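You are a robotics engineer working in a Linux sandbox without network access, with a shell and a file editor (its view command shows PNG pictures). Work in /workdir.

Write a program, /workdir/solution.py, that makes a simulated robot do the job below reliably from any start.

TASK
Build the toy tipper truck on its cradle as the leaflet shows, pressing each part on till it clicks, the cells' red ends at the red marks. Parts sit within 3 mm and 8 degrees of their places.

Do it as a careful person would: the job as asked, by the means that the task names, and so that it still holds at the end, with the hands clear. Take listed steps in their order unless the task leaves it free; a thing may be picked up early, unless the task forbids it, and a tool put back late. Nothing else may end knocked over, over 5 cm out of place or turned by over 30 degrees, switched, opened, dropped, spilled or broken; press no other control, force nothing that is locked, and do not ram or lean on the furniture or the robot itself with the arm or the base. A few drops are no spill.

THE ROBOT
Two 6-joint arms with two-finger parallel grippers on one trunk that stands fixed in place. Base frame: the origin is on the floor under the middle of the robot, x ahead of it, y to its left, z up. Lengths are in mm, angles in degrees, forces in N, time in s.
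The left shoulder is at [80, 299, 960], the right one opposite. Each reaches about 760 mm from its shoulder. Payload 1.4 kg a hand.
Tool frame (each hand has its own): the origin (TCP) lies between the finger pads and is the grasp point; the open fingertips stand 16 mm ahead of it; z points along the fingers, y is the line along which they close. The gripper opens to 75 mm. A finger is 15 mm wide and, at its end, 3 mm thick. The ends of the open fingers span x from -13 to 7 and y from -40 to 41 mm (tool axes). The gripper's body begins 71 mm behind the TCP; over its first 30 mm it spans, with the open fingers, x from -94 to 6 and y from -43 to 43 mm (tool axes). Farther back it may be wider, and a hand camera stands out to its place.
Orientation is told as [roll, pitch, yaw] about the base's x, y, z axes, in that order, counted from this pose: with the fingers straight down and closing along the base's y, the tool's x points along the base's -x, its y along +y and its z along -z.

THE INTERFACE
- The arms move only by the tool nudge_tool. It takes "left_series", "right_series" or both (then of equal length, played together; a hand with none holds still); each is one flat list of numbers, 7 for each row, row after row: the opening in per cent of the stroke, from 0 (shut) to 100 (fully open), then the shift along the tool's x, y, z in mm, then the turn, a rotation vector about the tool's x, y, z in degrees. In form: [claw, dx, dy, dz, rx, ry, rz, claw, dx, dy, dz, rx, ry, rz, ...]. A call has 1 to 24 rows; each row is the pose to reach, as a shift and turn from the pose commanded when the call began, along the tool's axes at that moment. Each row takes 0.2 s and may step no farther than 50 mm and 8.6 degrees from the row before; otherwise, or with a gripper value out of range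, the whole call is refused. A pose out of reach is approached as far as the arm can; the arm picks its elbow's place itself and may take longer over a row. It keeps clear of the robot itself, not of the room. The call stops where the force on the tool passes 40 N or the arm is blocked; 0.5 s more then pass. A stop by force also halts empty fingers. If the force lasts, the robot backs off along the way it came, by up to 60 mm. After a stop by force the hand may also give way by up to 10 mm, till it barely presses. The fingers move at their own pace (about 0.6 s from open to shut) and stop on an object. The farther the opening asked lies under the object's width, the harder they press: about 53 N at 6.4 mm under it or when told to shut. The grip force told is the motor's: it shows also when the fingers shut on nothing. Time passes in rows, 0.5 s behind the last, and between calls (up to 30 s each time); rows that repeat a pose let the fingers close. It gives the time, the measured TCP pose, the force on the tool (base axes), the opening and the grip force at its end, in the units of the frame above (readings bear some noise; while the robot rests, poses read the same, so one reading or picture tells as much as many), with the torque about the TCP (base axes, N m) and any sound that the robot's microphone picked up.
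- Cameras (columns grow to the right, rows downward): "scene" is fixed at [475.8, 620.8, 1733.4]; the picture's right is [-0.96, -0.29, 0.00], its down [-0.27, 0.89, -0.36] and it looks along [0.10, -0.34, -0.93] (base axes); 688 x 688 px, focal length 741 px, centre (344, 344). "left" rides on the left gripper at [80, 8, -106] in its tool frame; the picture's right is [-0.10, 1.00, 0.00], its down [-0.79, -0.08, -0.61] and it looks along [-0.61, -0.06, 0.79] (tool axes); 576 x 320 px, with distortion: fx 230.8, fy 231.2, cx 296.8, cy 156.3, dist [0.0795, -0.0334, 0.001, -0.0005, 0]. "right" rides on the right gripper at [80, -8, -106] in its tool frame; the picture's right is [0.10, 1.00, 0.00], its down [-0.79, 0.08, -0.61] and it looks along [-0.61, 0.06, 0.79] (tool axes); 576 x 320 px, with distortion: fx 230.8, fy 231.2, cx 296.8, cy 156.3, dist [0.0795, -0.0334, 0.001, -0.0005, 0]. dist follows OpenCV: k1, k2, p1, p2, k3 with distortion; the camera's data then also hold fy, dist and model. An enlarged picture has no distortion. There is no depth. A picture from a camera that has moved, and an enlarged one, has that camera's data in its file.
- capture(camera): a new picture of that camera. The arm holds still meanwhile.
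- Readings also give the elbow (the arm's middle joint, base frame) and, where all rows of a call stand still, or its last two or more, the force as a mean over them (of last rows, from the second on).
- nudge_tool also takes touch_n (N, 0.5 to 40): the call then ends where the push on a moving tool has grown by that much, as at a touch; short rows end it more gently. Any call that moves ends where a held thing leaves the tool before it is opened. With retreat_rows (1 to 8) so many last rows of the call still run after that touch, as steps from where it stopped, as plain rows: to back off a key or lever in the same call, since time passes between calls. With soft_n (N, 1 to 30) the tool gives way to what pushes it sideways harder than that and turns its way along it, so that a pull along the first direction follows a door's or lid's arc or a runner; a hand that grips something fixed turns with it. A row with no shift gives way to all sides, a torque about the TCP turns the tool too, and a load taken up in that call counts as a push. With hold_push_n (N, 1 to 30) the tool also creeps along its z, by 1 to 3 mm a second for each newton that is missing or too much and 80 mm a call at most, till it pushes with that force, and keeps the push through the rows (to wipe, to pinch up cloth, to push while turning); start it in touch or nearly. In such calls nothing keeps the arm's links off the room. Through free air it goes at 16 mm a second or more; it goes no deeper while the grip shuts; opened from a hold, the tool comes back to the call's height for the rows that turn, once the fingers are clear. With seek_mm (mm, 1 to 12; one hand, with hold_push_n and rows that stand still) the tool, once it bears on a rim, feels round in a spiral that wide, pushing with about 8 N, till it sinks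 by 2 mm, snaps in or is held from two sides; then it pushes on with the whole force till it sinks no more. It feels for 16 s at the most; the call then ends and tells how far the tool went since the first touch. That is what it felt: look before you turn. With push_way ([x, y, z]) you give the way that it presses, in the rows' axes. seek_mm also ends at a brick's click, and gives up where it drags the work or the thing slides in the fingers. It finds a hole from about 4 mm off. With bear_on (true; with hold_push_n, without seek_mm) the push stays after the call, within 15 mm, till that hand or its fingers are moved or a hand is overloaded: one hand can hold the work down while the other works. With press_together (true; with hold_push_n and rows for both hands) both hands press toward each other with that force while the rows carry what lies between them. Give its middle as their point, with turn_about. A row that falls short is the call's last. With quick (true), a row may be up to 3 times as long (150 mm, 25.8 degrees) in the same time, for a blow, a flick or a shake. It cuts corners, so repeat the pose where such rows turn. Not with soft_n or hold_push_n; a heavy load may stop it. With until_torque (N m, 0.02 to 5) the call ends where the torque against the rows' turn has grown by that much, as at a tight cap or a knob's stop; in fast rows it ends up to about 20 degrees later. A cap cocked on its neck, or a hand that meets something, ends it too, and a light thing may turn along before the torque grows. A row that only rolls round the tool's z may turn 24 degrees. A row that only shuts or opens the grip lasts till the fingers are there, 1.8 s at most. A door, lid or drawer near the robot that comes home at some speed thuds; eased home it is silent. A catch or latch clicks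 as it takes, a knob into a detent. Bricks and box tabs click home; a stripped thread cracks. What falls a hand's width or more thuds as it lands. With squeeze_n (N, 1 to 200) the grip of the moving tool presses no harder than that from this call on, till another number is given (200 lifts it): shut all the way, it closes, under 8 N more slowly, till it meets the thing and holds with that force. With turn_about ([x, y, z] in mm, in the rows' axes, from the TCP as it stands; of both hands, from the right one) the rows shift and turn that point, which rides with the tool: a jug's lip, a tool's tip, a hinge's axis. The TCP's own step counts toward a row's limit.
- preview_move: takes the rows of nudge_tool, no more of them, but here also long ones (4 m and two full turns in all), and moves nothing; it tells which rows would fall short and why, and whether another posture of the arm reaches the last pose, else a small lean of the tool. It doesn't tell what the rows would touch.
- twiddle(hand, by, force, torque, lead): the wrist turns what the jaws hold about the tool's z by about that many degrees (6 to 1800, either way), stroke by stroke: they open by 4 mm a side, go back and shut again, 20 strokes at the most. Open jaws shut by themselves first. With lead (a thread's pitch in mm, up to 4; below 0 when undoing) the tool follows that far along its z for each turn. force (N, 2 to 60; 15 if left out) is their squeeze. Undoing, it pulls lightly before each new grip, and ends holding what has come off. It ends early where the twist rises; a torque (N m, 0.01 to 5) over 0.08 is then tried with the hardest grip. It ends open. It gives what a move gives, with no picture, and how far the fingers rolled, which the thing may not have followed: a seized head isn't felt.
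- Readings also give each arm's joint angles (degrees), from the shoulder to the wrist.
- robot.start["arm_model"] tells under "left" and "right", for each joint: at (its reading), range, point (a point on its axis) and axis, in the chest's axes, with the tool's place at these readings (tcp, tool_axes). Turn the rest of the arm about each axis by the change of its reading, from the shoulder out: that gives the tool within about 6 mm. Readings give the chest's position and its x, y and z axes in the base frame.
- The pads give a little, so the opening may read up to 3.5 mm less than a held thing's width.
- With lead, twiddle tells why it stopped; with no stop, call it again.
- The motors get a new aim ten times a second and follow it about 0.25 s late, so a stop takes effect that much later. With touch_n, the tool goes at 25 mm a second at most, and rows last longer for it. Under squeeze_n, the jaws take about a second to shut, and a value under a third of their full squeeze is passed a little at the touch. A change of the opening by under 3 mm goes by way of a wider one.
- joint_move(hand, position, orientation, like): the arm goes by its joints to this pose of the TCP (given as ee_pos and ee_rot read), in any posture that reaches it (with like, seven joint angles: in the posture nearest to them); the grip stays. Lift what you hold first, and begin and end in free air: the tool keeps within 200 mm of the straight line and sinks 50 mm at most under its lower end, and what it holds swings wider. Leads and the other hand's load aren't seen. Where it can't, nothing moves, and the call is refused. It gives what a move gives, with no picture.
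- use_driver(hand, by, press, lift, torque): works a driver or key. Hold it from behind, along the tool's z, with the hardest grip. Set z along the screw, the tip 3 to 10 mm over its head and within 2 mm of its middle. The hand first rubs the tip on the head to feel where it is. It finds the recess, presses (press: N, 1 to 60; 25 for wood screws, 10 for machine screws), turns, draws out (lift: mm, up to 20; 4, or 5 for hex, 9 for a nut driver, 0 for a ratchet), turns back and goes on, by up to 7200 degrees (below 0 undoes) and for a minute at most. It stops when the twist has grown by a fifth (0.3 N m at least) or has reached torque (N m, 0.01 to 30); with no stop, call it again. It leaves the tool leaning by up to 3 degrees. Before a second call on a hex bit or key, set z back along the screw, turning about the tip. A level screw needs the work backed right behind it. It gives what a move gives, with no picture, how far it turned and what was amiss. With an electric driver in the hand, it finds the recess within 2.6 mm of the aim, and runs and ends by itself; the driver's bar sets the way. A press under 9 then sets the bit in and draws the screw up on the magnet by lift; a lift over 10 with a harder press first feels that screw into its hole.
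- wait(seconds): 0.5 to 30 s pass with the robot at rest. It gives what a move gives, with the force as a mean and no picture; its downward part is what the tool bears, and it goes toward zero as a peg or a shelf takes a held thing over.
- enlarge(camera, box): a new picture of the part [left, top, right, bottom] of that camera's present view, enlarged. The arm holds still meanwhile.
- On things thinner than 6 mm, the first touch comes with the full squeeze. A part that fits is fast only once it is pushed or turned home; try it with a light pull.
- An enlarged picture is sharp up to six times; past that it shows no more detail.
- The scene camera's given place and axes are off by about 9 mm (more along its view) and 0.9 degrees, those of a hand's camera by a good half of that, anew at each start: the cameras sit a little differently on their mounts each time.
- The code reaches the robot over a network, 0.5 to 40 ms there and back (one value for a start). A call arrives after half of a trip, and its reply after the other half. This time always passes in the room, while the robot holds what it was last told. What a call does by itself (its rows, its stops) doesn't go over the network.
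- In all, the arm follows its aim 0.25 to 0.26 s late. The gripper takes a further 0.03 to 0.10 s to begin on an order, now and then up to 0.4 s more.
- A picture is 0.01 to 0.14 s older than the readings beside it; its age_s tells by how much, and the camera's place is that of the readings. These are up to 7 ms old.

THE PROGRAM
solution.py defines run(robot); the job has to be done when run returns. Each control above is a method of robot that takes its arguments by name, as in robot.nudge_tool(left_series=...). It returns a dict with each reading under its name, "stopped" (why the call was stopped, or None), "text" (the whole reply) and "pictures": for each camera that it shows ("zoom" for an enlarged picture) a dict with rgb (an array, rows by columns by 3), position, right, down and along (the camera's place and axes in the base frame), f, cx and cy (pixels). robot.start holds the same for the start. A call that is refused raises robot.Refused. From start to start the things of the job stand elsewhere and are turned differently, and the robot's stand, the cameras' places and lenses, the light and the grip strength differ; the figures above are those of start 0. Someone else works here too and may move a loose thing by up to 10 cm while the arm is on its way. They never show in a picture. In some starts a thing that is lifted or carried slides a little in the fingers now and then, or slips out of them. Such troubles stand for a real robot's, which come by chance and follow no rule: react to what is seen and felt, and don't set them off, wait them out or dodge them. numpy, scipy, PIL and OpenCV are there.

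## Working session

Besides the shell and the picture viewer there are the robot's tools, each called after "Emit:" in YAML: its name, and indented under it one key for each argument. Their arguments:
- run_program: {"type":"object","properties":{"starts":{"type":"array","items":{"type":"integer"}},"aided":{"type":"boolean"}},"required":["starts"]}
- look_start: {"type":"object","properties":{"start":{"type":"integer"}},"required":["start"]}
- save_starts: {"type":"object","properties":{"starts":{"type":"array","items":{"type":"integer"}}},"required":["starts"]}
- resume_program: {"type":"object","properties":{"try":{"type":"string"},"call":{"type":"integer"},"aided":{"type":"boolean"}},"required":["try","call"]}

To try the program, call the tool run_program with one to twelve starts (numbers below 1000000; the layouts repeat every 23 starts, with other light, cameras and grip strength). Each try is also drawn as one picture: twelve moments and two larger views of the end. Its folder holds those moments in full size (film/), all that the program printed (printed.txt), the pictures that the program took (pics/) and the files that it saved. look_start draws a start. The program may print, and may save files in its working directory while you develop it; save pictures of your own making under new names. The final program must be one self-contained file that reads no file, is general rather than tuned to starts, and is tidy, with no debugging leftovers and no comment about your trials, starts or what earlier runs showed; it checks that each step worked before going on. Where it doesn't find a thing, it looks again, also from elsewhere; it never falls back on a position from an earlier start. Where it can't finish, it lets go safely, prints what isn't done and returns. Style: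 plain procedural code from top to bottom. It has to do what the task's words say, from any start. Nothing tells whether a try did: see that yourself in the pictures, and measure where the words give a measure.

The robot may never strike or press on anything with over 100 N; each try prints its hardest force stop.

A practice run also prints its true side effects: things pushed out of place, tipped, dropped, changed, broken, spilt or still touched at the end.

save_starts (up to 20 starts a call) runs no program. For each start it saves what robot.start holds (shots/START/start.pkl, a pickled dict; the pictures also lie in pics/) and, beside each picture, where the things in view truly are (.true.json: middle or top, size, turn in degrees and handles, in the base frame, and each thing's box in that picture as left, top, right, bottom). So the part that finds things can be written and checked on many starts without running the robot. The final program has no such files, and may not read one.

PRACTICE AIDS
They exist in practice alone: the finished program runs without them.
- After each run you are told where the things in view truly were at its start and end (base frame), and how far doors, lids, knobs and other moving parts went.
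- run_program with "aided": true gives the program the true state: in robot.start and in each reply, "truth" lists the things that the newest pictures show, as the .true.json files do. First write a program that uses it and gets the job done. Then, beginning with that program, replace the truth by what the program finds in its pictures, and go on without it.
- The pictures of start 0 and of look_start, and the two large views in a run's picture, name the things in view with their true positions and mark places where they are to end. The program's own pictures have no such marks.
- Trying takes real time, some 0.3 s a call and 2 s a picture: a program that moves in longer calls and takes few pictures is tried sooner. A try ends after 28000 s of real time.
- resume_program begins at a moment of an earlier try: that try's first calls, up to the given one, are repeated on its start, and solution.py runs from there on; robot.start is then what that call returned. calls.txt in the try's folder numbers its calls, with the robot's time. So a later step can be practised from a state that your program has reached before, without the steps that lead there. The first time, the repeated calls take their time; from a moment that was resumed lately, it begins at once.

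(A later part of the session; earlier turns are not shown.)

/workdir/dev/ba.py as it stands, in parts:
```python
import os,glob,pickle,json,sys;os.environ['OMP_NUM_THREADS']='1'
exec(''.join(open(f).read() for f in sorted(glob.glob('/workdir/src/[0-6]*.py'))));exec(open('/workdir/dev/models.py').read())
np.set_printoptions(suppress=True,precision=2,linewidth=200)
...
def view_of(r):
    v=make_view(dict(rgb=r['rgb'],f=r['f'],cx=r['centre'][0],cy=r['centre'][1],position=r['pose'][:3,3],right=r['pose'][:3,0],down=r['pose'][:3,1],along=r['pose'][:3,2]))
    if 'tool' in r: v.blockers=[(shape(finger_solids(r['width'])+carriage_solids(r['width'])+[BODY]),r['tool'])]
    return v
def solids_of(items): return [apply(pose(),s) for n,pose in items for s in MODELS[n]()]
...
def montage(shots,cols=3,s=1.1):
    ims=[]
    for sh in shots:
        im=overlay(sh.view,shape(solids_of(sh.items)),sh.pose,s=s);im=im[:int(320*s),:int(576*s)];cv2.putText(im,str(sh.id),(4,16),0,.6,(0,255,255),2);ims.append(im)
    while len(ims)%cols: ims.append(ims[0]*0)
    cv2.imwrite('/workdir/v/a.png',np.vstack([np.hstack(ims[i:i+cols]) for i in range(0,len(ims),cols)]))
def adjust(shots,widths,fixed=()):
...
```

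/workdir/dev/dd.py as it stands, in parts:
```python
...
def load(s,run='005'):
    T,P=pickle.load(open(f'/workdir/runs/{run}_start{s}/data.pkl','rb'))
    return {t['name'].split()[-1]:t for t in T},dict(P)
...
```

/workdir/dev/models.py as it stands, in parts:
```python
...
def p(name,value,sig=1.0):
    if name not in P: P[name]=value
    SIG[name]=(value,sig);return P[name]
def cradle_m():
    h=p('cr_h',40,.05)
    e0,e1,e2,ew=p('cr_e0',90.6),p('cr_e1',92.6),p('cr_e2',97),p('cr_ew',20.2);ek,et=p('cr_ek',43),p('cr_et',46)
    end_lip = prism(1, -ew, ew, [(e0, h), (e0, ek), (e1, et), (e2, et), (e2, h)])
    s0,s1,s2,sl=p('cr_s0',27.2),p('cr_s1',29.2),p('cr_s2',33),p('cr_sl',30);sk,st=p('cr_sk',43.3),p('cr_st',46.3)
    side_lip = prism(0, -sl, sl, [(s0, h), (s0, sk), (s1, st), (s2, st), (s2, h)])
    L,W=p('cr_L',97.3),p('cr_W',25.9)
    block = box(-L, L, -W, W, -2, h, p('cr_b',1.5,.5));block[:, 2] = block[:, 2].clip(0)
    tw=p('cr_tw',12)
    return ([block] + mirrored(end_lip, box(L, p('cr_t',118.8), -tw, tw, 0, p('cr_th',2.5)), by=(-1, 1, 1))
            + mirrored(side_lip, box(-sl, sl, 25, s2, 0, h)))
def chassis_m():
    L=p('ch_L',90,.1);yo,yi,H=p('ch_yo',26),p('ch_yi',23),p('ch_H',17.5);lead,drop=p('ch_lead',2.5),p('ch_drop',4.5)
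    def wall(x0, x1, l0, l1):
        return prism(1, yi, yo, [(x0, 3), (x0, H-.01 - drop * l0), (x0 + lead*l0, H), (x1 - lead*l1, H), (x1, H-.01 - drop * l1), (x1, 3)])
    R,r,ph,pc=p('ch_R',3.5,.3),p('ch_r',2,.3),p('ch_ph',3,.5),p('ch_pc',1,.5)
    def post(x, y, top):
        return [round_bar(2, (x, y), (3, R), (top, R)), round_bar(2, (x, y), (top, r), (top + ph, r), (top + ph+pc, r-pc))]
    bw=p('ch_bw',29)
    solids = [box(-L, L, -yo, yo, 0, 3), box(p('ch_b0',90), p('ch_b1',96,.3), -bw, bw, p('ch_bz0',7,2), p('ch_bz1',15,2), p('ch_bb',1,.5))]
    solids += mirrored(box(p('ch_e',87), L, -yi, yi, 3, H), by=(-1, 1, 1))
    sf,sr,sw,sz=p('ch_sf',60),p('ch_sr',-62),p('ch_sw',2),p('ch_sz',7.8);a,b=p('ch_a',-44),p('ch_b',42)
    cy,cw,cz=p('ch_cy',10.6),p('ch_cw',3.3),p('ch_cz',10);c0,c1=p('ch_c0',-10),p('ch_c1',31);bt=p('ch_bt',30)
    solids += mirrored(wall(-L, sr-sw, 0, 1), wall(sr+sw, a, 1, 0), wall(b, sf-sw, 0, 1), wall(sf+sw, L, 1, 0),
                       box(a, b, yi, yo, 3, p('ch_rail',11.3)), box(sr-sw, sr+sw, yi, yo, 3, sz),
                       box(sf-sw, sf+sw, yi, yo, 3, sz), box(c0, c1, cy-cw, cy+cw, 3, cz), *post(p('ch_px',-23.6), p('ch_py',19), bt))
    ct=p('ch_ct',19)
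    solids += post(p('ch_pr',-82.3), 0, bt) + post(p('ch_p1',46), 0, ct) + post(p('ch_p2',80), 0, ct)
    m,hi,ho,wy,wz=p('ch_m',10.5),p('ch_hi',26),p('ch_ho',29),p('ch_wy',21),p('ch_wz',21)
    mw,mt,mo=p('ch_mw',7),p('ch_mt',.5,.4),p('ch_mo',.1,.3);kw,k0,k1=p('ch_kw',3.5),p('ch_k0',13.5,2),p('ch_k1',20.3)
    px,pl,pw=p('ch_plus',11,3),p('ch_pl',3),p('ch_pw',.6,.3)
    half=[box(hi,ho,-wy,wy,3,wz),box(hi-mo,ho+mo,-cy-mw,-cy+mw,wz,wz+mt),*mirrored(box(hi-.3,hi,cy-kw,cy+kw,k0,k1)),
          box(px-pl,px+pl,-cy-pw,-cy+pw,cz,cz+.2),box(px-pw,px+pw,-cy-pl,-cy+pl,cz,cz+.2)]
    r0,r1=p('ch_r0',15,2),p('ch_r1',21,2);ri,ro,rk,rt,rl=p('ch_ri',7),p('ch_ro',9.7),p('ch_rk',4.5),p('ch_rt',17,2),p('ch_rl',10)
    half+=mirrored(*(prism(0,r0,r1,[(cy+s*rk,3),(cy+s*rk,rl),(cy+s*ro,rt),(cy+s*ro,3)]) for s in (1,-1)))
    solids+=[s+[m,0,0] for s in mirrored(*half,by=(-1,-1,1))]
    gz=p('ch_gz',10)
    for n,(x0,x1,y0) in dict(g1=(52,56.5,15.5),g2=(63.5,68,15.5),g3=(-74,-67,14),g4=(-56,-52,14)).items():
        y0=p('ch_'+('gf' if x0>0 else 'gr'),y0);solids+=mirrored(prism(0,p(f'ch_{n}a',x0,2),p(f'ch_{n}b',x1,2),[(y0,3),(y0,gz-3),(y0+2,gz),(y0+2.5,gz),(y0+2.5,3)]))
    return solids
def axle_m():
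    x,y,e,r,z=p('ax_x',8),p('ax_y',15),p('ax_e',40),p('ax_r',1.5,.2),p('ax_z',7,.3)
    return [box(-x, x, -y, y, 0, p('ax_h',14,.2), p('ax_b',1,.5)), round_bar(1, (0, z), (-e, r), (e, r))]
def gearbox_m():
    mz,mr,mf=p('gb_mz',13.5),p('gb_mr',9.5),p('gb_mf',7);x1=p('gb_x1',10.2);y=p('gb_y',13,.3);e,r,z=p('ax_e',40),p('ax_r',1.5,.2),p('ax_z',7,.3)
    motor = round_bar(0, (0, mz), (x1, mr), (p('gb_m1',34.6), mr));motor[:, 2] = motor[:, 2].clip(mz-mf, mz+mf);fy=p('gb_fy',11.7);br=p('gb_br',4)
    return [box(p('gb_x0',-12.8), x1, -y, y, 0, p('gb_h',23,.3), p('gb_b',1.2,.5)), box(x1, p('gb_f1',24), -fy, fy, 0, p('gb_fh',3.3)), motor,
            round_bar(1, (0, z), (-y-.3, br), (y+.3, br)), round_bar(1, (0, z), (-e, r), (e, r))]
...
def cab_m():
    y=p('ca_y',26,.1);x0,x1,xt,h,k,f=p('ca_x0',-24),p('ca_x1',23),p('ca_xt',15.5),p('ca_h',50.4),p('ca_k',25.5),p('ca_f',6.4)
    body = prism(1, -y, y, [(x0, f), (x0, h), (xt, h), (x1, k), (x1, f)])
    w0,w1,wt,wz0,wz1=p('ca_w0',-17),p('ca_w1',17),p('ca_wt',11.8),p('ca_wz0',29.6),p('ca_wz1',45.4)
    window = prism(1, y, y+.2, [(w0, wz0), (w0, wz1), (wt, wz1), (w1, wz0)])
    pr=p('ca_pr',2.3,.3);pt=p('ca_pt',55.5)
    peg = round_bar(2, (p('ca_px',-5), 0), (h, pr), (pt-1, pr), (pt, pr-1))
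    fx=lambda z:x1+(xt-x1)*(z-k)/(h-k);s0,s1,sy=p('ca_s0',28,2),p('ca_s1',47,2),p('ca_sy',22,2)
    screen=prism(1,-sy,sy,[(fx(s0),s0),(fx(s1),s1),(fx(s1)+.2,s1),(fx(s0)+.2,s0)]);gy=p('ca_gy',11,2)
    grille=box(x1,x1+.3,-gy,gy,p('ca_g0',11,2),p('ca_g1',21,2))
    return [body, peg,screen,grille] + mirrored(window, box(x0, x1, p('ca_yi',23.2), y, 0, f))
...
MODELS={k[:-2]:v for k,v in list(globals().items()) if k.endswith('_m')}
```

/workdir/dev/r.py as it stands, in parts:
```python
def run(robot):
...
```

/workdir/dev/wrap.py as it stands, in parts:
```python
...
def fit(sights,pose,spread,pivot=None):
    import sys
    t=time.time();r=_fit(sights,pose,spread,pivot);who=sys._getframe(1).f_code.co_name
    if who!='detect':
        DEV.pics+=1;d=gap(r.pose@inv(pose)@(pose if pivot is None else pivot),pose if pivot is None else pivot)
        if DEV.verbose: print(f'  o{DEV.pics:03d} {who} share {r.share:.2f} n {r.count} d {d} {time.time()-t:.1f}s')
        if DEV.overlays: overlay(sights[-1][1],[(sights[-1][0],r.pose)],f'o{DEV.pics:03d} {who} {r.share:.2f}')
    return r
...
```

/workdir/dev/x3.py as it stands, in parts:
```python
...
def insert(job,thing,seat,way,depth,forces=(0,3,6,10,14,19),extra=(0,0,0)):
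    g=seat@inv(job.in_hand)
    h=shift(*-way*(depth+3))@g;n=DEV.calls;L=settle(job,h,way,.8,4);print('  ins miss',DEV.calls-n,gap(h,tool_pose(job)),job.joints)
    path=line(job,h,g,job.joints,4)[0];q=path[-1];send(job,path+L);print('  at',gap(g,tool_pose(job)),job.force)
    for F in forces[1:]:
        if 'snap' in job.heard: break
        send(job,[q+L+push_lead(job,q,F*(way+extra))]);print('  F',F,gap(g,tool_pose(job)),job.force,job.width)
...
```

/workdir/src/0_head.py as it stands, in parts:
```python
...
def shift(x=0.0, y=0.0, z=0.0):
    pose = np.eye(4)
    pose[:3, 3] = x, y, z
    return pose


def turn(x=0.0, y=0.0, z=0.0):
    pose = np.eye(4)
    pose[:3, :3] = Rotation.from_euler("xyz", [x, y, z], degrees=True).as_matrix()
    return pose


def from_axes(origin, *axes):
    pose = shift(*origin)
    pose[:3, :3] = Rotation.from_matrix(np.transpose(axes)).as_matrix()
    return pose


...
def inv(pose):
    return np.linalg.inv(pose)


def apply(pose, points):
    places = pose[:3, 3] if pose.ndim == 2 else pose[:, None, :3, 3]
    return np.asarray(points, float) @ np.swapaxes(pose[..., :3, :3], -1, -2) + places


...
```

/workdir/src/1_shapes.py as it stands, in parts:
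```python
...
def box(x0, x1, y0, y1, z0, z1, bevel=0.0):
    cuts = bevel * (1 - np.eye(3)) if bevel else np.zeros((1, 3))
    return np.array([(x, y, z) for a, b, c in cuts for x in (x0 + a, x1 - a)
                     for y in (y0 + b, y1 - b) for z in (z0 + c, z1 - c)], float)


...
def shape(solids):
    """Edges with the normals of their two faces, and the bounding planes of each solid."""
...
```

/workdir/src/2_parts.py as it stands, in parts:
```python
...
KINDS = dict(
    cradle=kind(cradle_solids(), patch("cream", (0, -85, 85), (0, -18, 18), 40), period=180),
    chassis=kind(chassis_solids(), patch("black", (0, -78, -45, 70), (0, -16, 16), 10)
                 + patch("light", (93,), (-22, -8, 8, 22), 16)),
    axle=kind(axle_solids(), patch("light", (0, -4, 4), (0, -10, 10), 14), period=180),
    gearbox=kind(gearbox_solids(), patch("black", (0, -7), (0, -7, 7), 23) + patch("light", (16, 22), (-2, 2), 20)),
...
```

View /workdir/v/a.png

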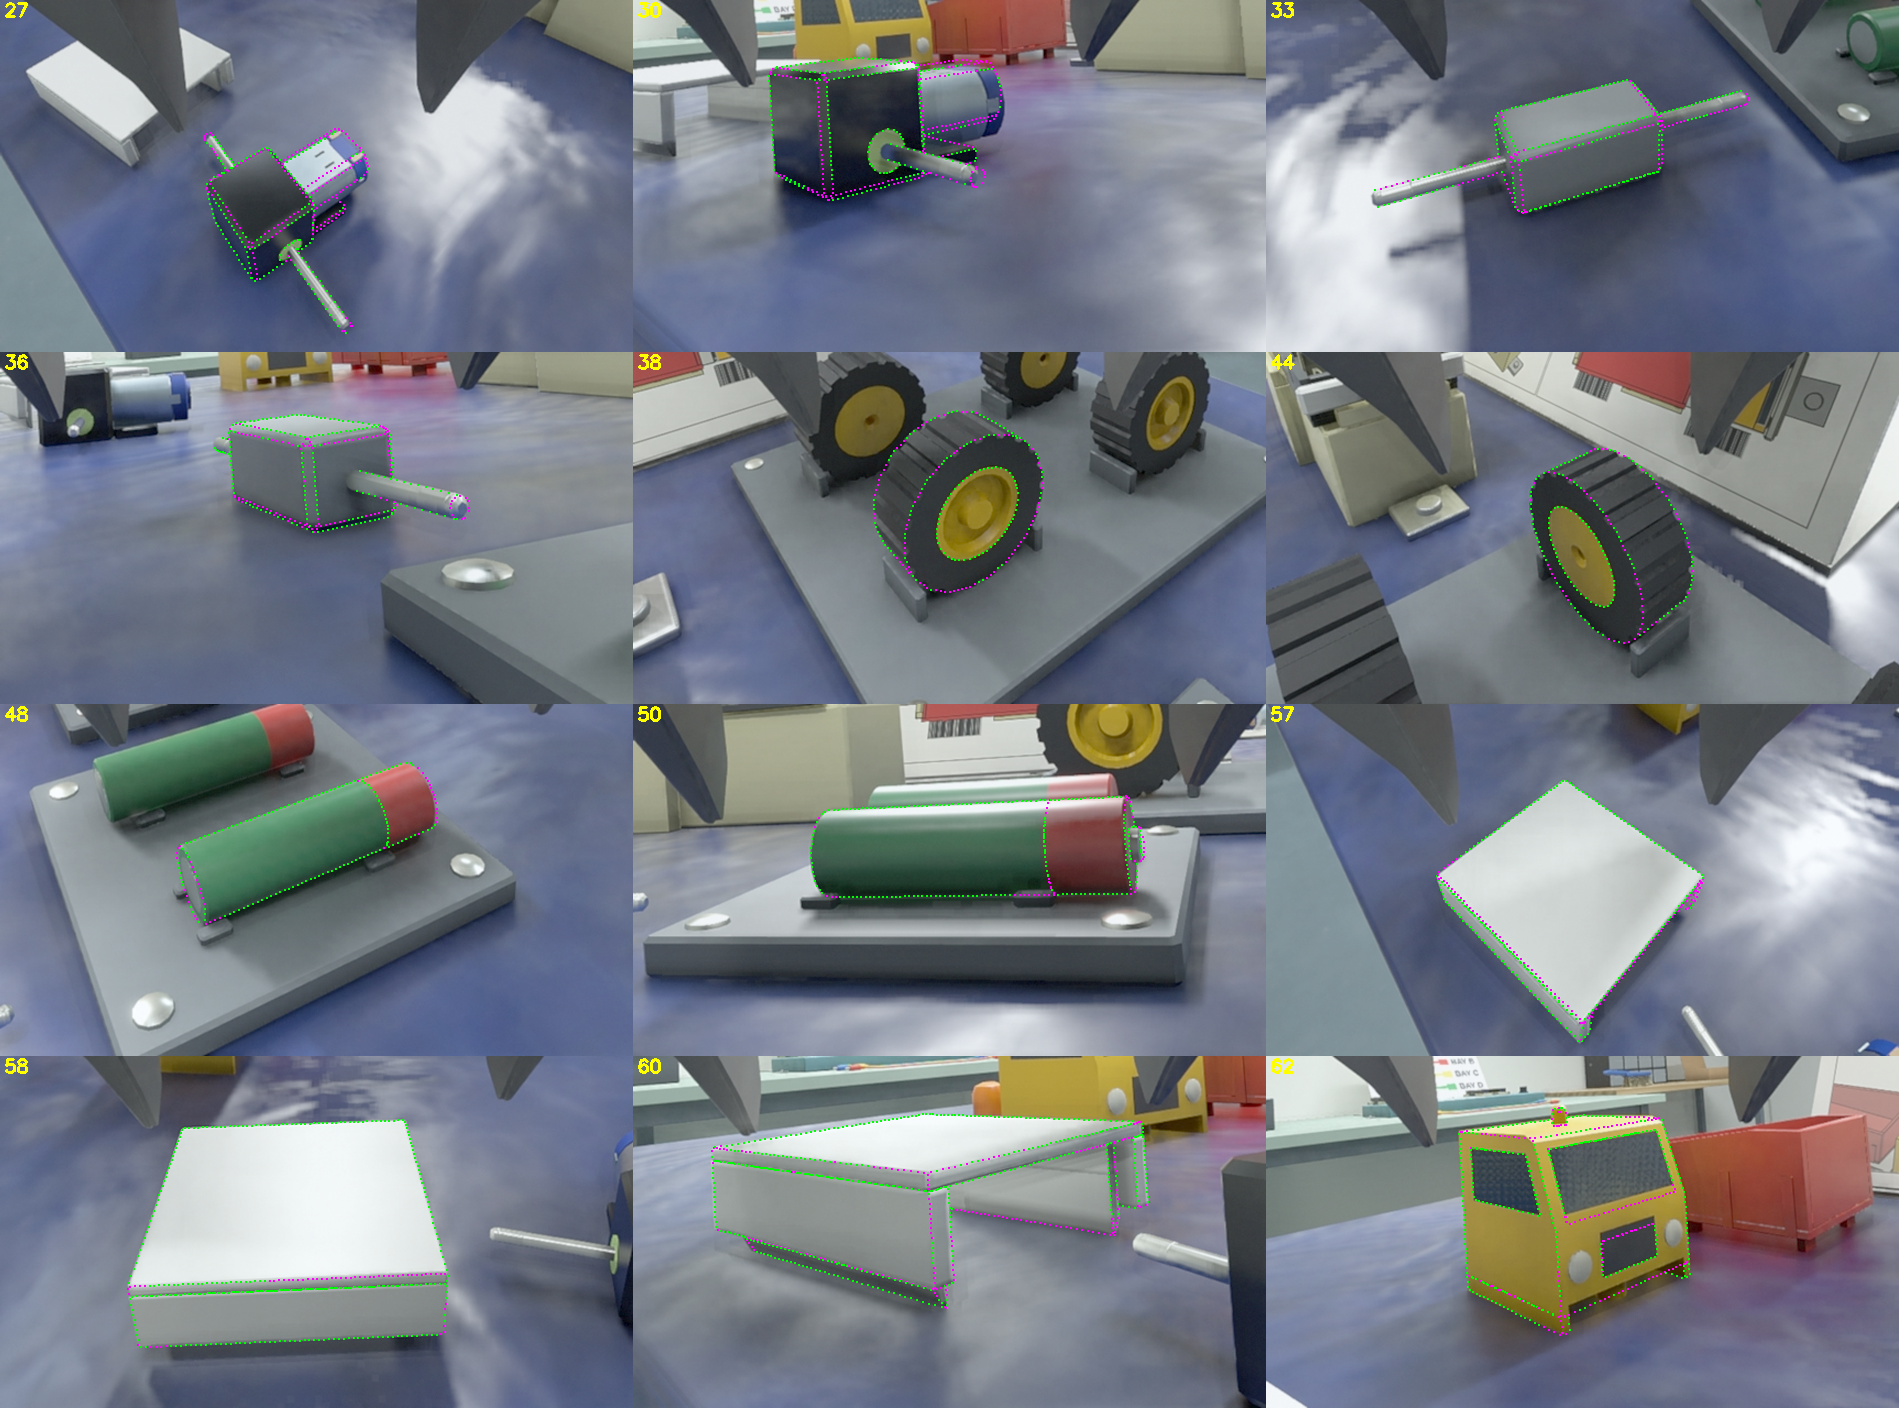

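```bash
cd /workdir && python3 - <<'E'
import re
s=open('dev/models.py').read()
s=s.replace("solids = [box(-L, L, -yo, yo, 0, 3),","solids = [box(-p('ch_L0',89.5), p('ch_L0',89.5), -p('ch_y0',26.5), p('ch_y0',26.5), 0, 3),")
s=s.replace("px,pl,pw=p('ch_plus',11,3),p('ch_pl',3),p('ch_pw',.6,.3)","px,pl,pw=p('ch_plus2',9.5,3),p('ch_pl2',3.2),p('ch_pw',.6,.3)")
s=s.replace("[(s0, h), (s0, sk), (s1, st), (s2, st), (s2, h)])","[(s0, p('cr_sm',40)), (s0, sk), (s1, st), (s2, st), (s2, p('cr_sm',40))])").replace("box(-sl, sl, 25, s2, 0, h)","box(-sl, sl, p('cr_si',25), s2, 0, p('cr_sm',40))")
s=s.replace("x1=p('gb_x1',10.2);y=p('gb_y',13,.3);e,r,z=p('ax_e',40)","x1=p('gb_x1',10.2);y=p('gb_y',13,.05);e,r,z=p('gb_e',38.7)").replace("p('ax_y',15)","p('ax_y',15,.05)")
s=s.replace("p('gb_m1',34.6)","p('gb_m2',35.5)").replace("p('ca_s0',28,2)","p('ca_s00',29.3,2)").replace("p('ca_g1',21,2)","p('ca_g11',22,2)").replace("p('ca_f',6.4)","p('ca_f1',6)")
open('dev/models.py','w').write(s)
E
python3 - <<'E'
import sys;sys.path.insert(0,'/workdir/dev')
import dd
T,P=dd.load(1);print(list(T),list(P))
E
cat > dev/b3.py <<'E'
exec(open('/workdir/dev/ba.py').read());sys.path.insert(0,'/workdir/dev');import dd
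from PIL import Image
WB0=shift(601,175.8,748)@turn(z=-135)
def rec_of(j,rgb): return dict(rgb=rgb,f=j['f'],centre=(j['cx'],j['cy']),pose=inv(WB0)@from_axes(*(j[k] for k in("position","right","down","along"))))
S=[];I={n:[(n,lambda:np.eye(4))] for n in MODELS}
def add(id,r,n,pose,spread):
    v=view_of(r);f=fit([(shape(solids_of(I[n])),v)],pose,spread);S.append(SimpleNamespace(id=id,view=v,items=I[n],pose=f.pose,share=f.share))
for run in('016_start1','011_start0'):
    for f in sorted(glob.glob(f'/workdir/runs/{run}/pics/*zoom.png'))[3:6]:
        add(run[:3]+f[-12:-9],rec_of(json.load(open(f[:-3]+'json')),np.array(Image.open(f).convert('RGB'))),'cradle',np.eye(4),(10,10,10,3,3,3))
for s in (0,1,2,6,10):
    T,Q=dd.load(s)
    for n in('cab','bed','beacon','cradle'):
        k=[k for k in Q if k.split()[-1]==n]
        if not k: continue
        K=KINDS[n];pose=np.eye(4) if n=='cradle' else shift(*apply(inv(WB0),T[n]['centre']))@turn(z=T[n]['yaw']+135)@shift(*-(K.low+K.high)/2)
        add(f'{s}{n}',rec_of(Q[k[0]],Q[k[0]]['rgb']),n,pose,(14,14,1,.3,.3,2))
print([(s.id,round(float(s.share),2)) for s in S])
rec,things,eye=pickle.load(open('/workdir/runs/019_start1/views.pkl','rb'))
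for k in (62,63): add(k,rec[k],'cab',[t for t in things if t.name=='cab'][0].pose,(4,4,4,1.5,1.5,2))
for k in (62,30,60): add(k,rec[k],'bed',[t for t in things if t.name=='bed'][0].pose,(4,4,4,1.5,1.5,2));S[-1].view.blockers+=[(KINDS[t.name].form,t.pose) for t in things if t.name in('cab','gearbox','cover')]
items=[('cradle',lambda:np.eye(4)),('chassis',lambda:shift(p('a_x',0),p('a_y',-.3),p('cr_h',40,.05))@turn(z=p('a_h',0)))]
for k,pose in enumerate(pickle.load(open('/tmp/b1.pkl','rb'))):
    if k in(1,2,4,6,7,9,10,12,16,19,21,23): S.append(SimpleNamespace(id=k,view=view_of(rec[k]),items=items,pose=pose,share=1))
S=[s for s in S if s.share>.25]
adjust(S,[2.5,2,2,1.5,1.5,1.2,1.2,1,.8,.8])
print([(s.id,round(float(s.share),2)) for s in S])
montage(S[:6]+[s for s in S if s.id in(62,63,6,9)],s=1.05)
E
time python3 dev/b3.py
```

```text
['chassis', 'gearbox', 'axle', 'wheel', 'cell', 'cover', 'cab', 'beacon', 'bed'] ['scene', 'all', 'cradle', 'rack', 'cells', 'leaflet', 'chassis', 'chassisF', 'chassisR', 'gearbox', 'axle', 'cover', 'cab', 'beacon', 'bed']
[('016017', 0.48), ('016021', 0.44), ('016026', 0.47), ('011015', 0.49), ('011018', 0.44), ('011021', 0.44), ('0cab', 0.58), ('0bed', 0.7), ('0beacon', 0.77), ('0cradle', 0.44), ('1cab', 0.51), ('1bed', 0.41), ('1beacon', 0.56), ('1cradle', 0.3), ('2cab', 0.49), ('2bed', 0.48), ('2beacon', 0.75), ('2cradle', 0.39), ('6cab', 0.62), ('6bed', 0.67), ('6beacon', 0.72), ('6cradle', 0.48), ('10cab', 0.45), ('10bed', 0.66), ('10beacon', 0.62), ('10cradle', 0.37)]
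2.5 0.764; 2 0.767; 2 0.775; 1.5 0.743; 1.5 0.744; 1.2 0.711; 1.2 0.714; 1 0.685; 0.8 0.646; 0.8 0.651; 
a_h -0.25(0.02), a_x 0.42(0.04), a_y -0.36(0.02), bc_h 15.47(0.27), bc_k 11.80(0.29), bc_r 7.96(0.03), bc_t 6.52(0.03), be_b 6.56(0.48), be_f 9.45(0.48), be_hi 41.76(0.47), be_k 42.99(0.33), be_lo 25.96(0.47), be_x 60.98(0.06), be_xi 58.17(0.06), be_y 28.94(0.04), be_yi 25.86(0.03), ca_f1 6.15(0.07), ca_g0 9.80(0.10), ca_g11 21.73(0.10), ca_gy 10.96(0.06), ca_h 49.85(0.11), ca_k 25.82(0.16), ca_pr 2.43(0.03), ca_pt 55.73(0.14), ca_px -4.95(0.36), ca_s00 28.83(0.09), ca_s1 45.70(0.10), ca_sy 22.01(0.05), ca_w0 -16.90(0.36), ca_w1 16.93(0.38), ca_wt 12.01(0.38), ca_wz0 29.09(0.10), ca_wz1 44.79(0.11), ca_x0 -23.97(0.36), ca_x1 23.01(0.36), ca_xt 15.17(0.36), ca_y 26.02(0.03), ca_yi 23.47(0.07), ch_H 17.94(0.02), ch_L 90.17(0.07), ch_L0 90.07(0.13), ch_R 3.68(0.01), ch_a -44.33(0.06), ch_b 42.12(0.06), ch_b0 90.10(0.10), ch_b1 96.27(0.09), ch_bb 1.03(0.05), ch_bt 28.02(0.04), ch_bw 29.14(0.07), ch_bz0 6.98(0.11), ch_bz1 16.13(0.06), ch_c0 -10.96(0.06), ch_c1 31.84(0.06), ch_ct 17.92(0.04), ch_cw 3.71(0.01), ch_cy 10.59(0.01), ch_cz 8.81(0.02), ch_drop 4.02(0.07), ch_e 87.12(0.07), ch_g1a 52.04(0.09), ch_g1b 57.21(0.08), ch_g2a 63.17(0.07), ch_g2b 68.26(0.08), ch_g3a -74.64(0.12), ch_g3b -67.30(0.09), ch_g4a -57.41(0.10), ch_g4b -52.25(0.08), ch_gf 15.53(0.04), ch_gr 13.74(0.03), ch_gz 11.00(0.04), ch_hi 26.11(0.03), ch_ho 29.07(0.03), ch_k0 11.70(0.06), ch_k1 20.08(0.05), ch_kw 4.08(0.03), ch_lead 2.49(0.04), ch_m 10.49(0.04), ch_mo 0.17(0.02), ch_mt 0.52(0.04), ch_mw 7.00(0.04), ch_p1 46.23(0.06), ch_p2 80.29(0.07), ch_pc 1.21(0.03), ch_ph 4.85(0.04), ch_pl2 3.50(0.04), ch_plus2 9.52(0.02), ch_pr -82.26(0.08), ch_pw 0.69(0.02), ch_px -23.17(0.06), ch_py 18.94(0.03), ch_r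 2.21(0.02), ch_r0 14.97(0.02), ch_r1 21.14(0.03), ch_rail 11.62(0.02), ch_rk 4.24(0.03), ch_rl 9.79(0.05), ch_ro 9.45(0.02), ch_rt 15.00(0.03), ch_sf 60.21(0.06), ch_sr -62.32(0.07), ch_sw 2.02(0.02), ch_sz 8.21(0.04), ch_wy 19.76(0.03), ch_wz 20.79(0.03), ch_y0 26.88(0.03), ch_yi 24.09(0.02), ch_yo 27.10(0.03), cr_L 97.53(0.08), cr_W 26.03(0.03), cr_b 1.00(0.02), cr_e0 90.75(0.08), cr_e1 92.60(0.08), cr_e2 97.52(0.08), cr_ek 43.50(0.08), cr_et 45.66(0.06), cr_ew 20.08(0.04), cr_h 39.86(0.04), cr_s0 28.26(0.03), cr_s1 29.61(0.03), cr_s2 33.25(0.03), cr_si 25.00(1.00), cr_sk 44.07(0.07), cr_sl 30.19(0.03), cr_sm 39.07(0.05), cr_st 46.74(0.05), cr_t 119.23(0.10), cr_th 2.77(0.08), cr_tw 11.82(0.04)
[('016017', 0.68), ('016021', 0.57), ('016026', 0.52), ('011015', 0.68), ('011018', 0.56), ('011021', 0.45), ('0cab', 0.71), ('0bed', 0.77), ('0beacon', 0.84), ('0cradle', 0.6), ('1cab', 0.72), ('1bed', 0.55), ('1beacon', 0.83), ('1cradle', 0.42), ('2cab', 0.65), ('2bed', 0.57), ('2beacon', 0.82), ('2cradle', 0.56), ('6cab', 0.78), ('6bed', 0.75), ('6beacon', 0.93), ('6cradle', 0.59), ('10cab', 0.69), ('10bed', 0.76), ('10beacon', 0.97), ('10cradle', 0.58), (62, 0.68), (63, 0.81), (62, 0.52), (30, 0.56), (1, 0.54), (2, 0.56), (4, 0.57), (6, 0.61), (7, 0.66), (9, 0.61), (10, 0.64), (12, 0.63), (16, 0.59), (19, 0.64), (21, 0.63), (23, 0.55)]
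real	2m31.064s
user	2m20.589s
sys	0m8.720s
```

View /workdir/v/a.png

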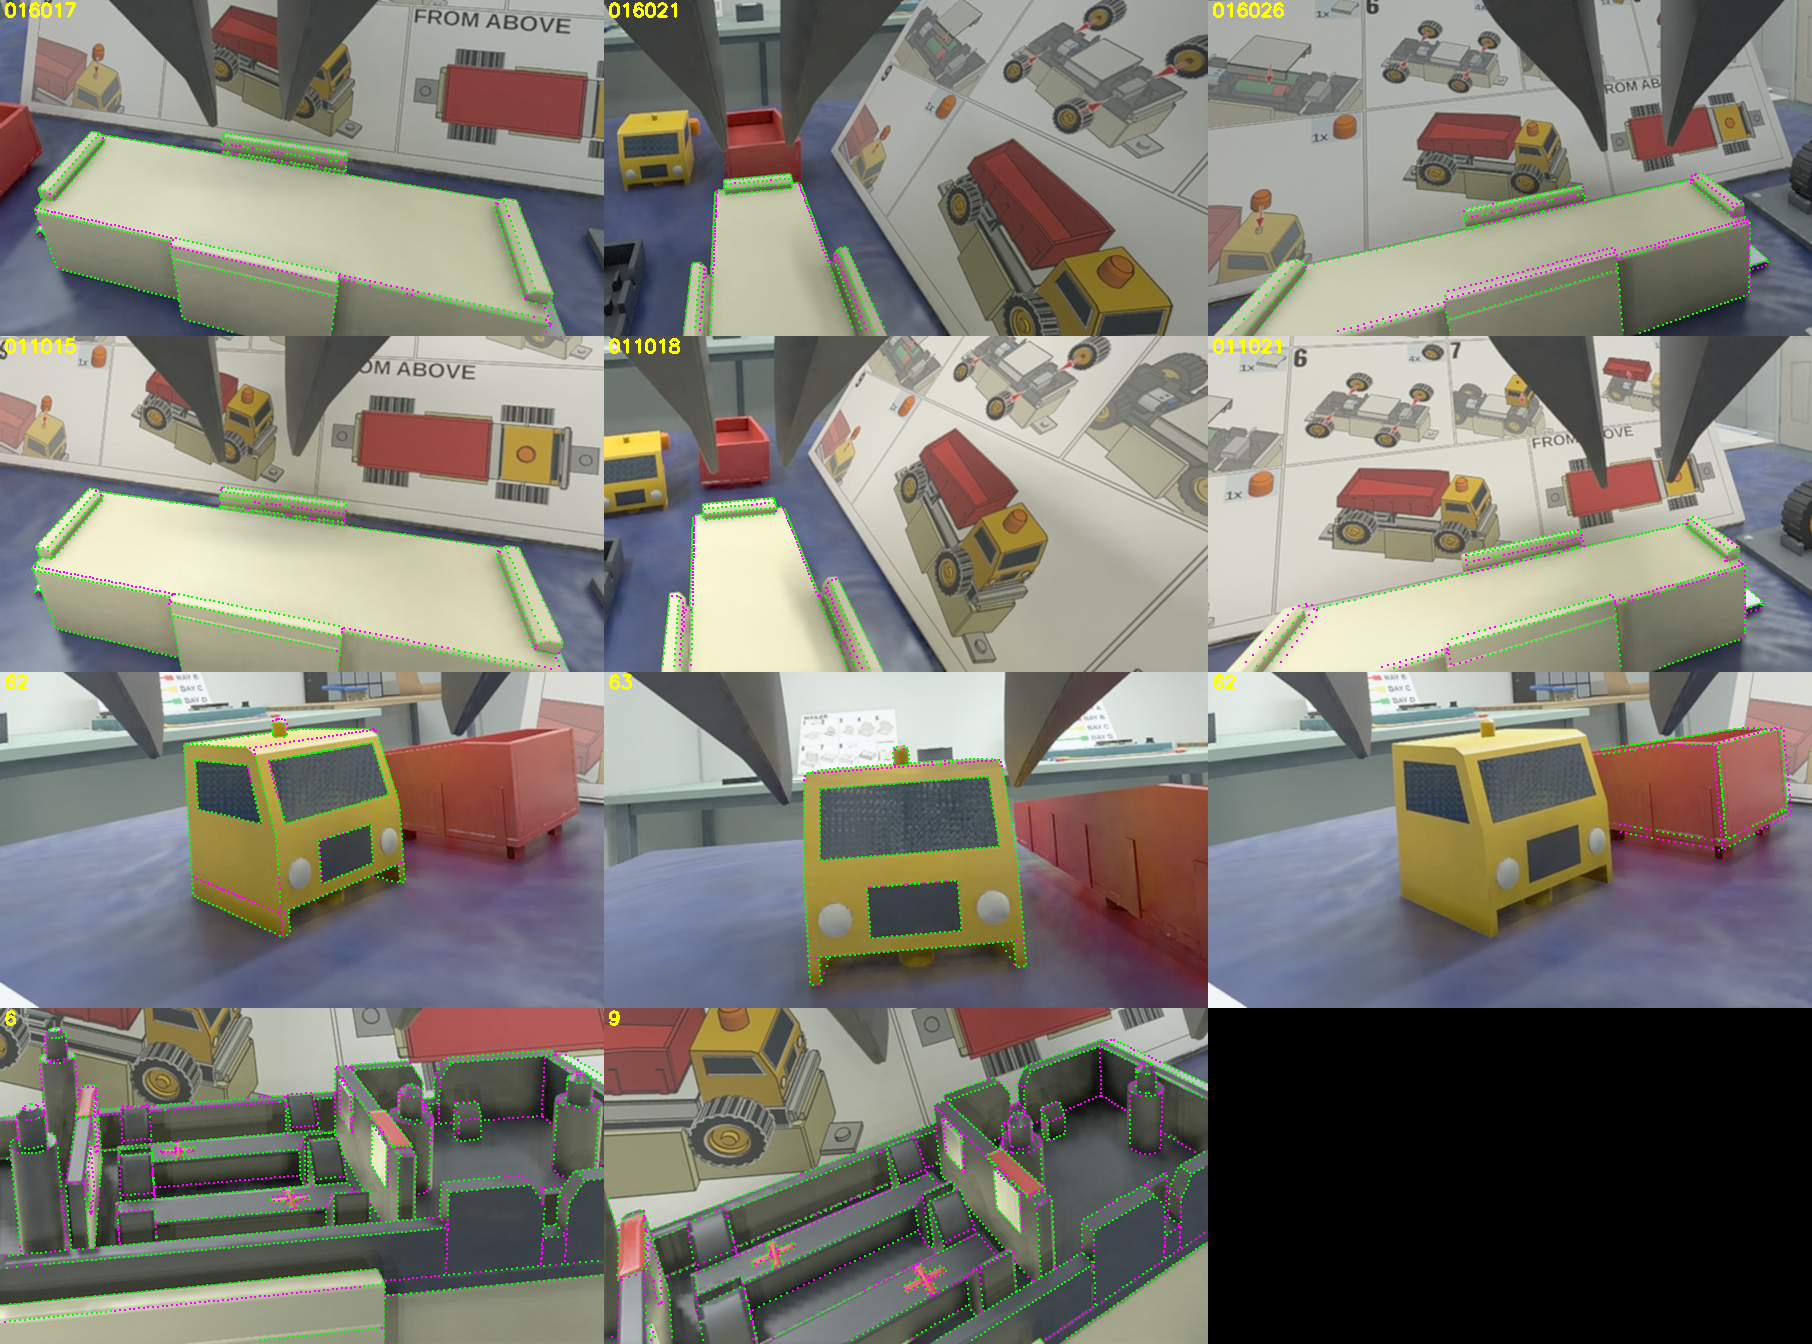

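```bash
cd /workdir && cat > /tmp/p2.py <<'E'
exec(open('/workdir/dev/ba.py').read());sys.path.insert(0,'/workdir/dev');import dd
rec,things,eye=pickle.load(open('/workdir/runs/019_start1/views.pkl','rb'))
T,Q=dd.load(0)
from PIL import Image
j=json.load(open('/workdir/runs/011_start0/pics/015_zoom.json'))
ims=[Q['leaflet']['rgb']]
cv2.imwrite('/workdir/v/a.png',cv2.resize(ims[0][...,::-1],None,fx=1.5,fy=1.5,interpolation=cv2.INTER_CUBIC))
E
python3 /tmp/p2.py; ls runs/00[2-9]*/pics | grep -c png; ls runs/007_start0 runs/008_start0 runs/009_start0 runs/004_start0 | head -60
```

```text
353
runs/004_start0:
calls.txt
film
film.png
pics
printed.txt
solution.py

runs/007_start0:
calls.txt
data.pkl
film
film.png
pics
printed.txt
solution.py

runs/008_start0:
calls.txt
data.pkl
film
film.png
pics
printed.txt
solution.py

runs/009_start0:
calls.txt
film
film.png
pics
printed.txt
solution.py
```

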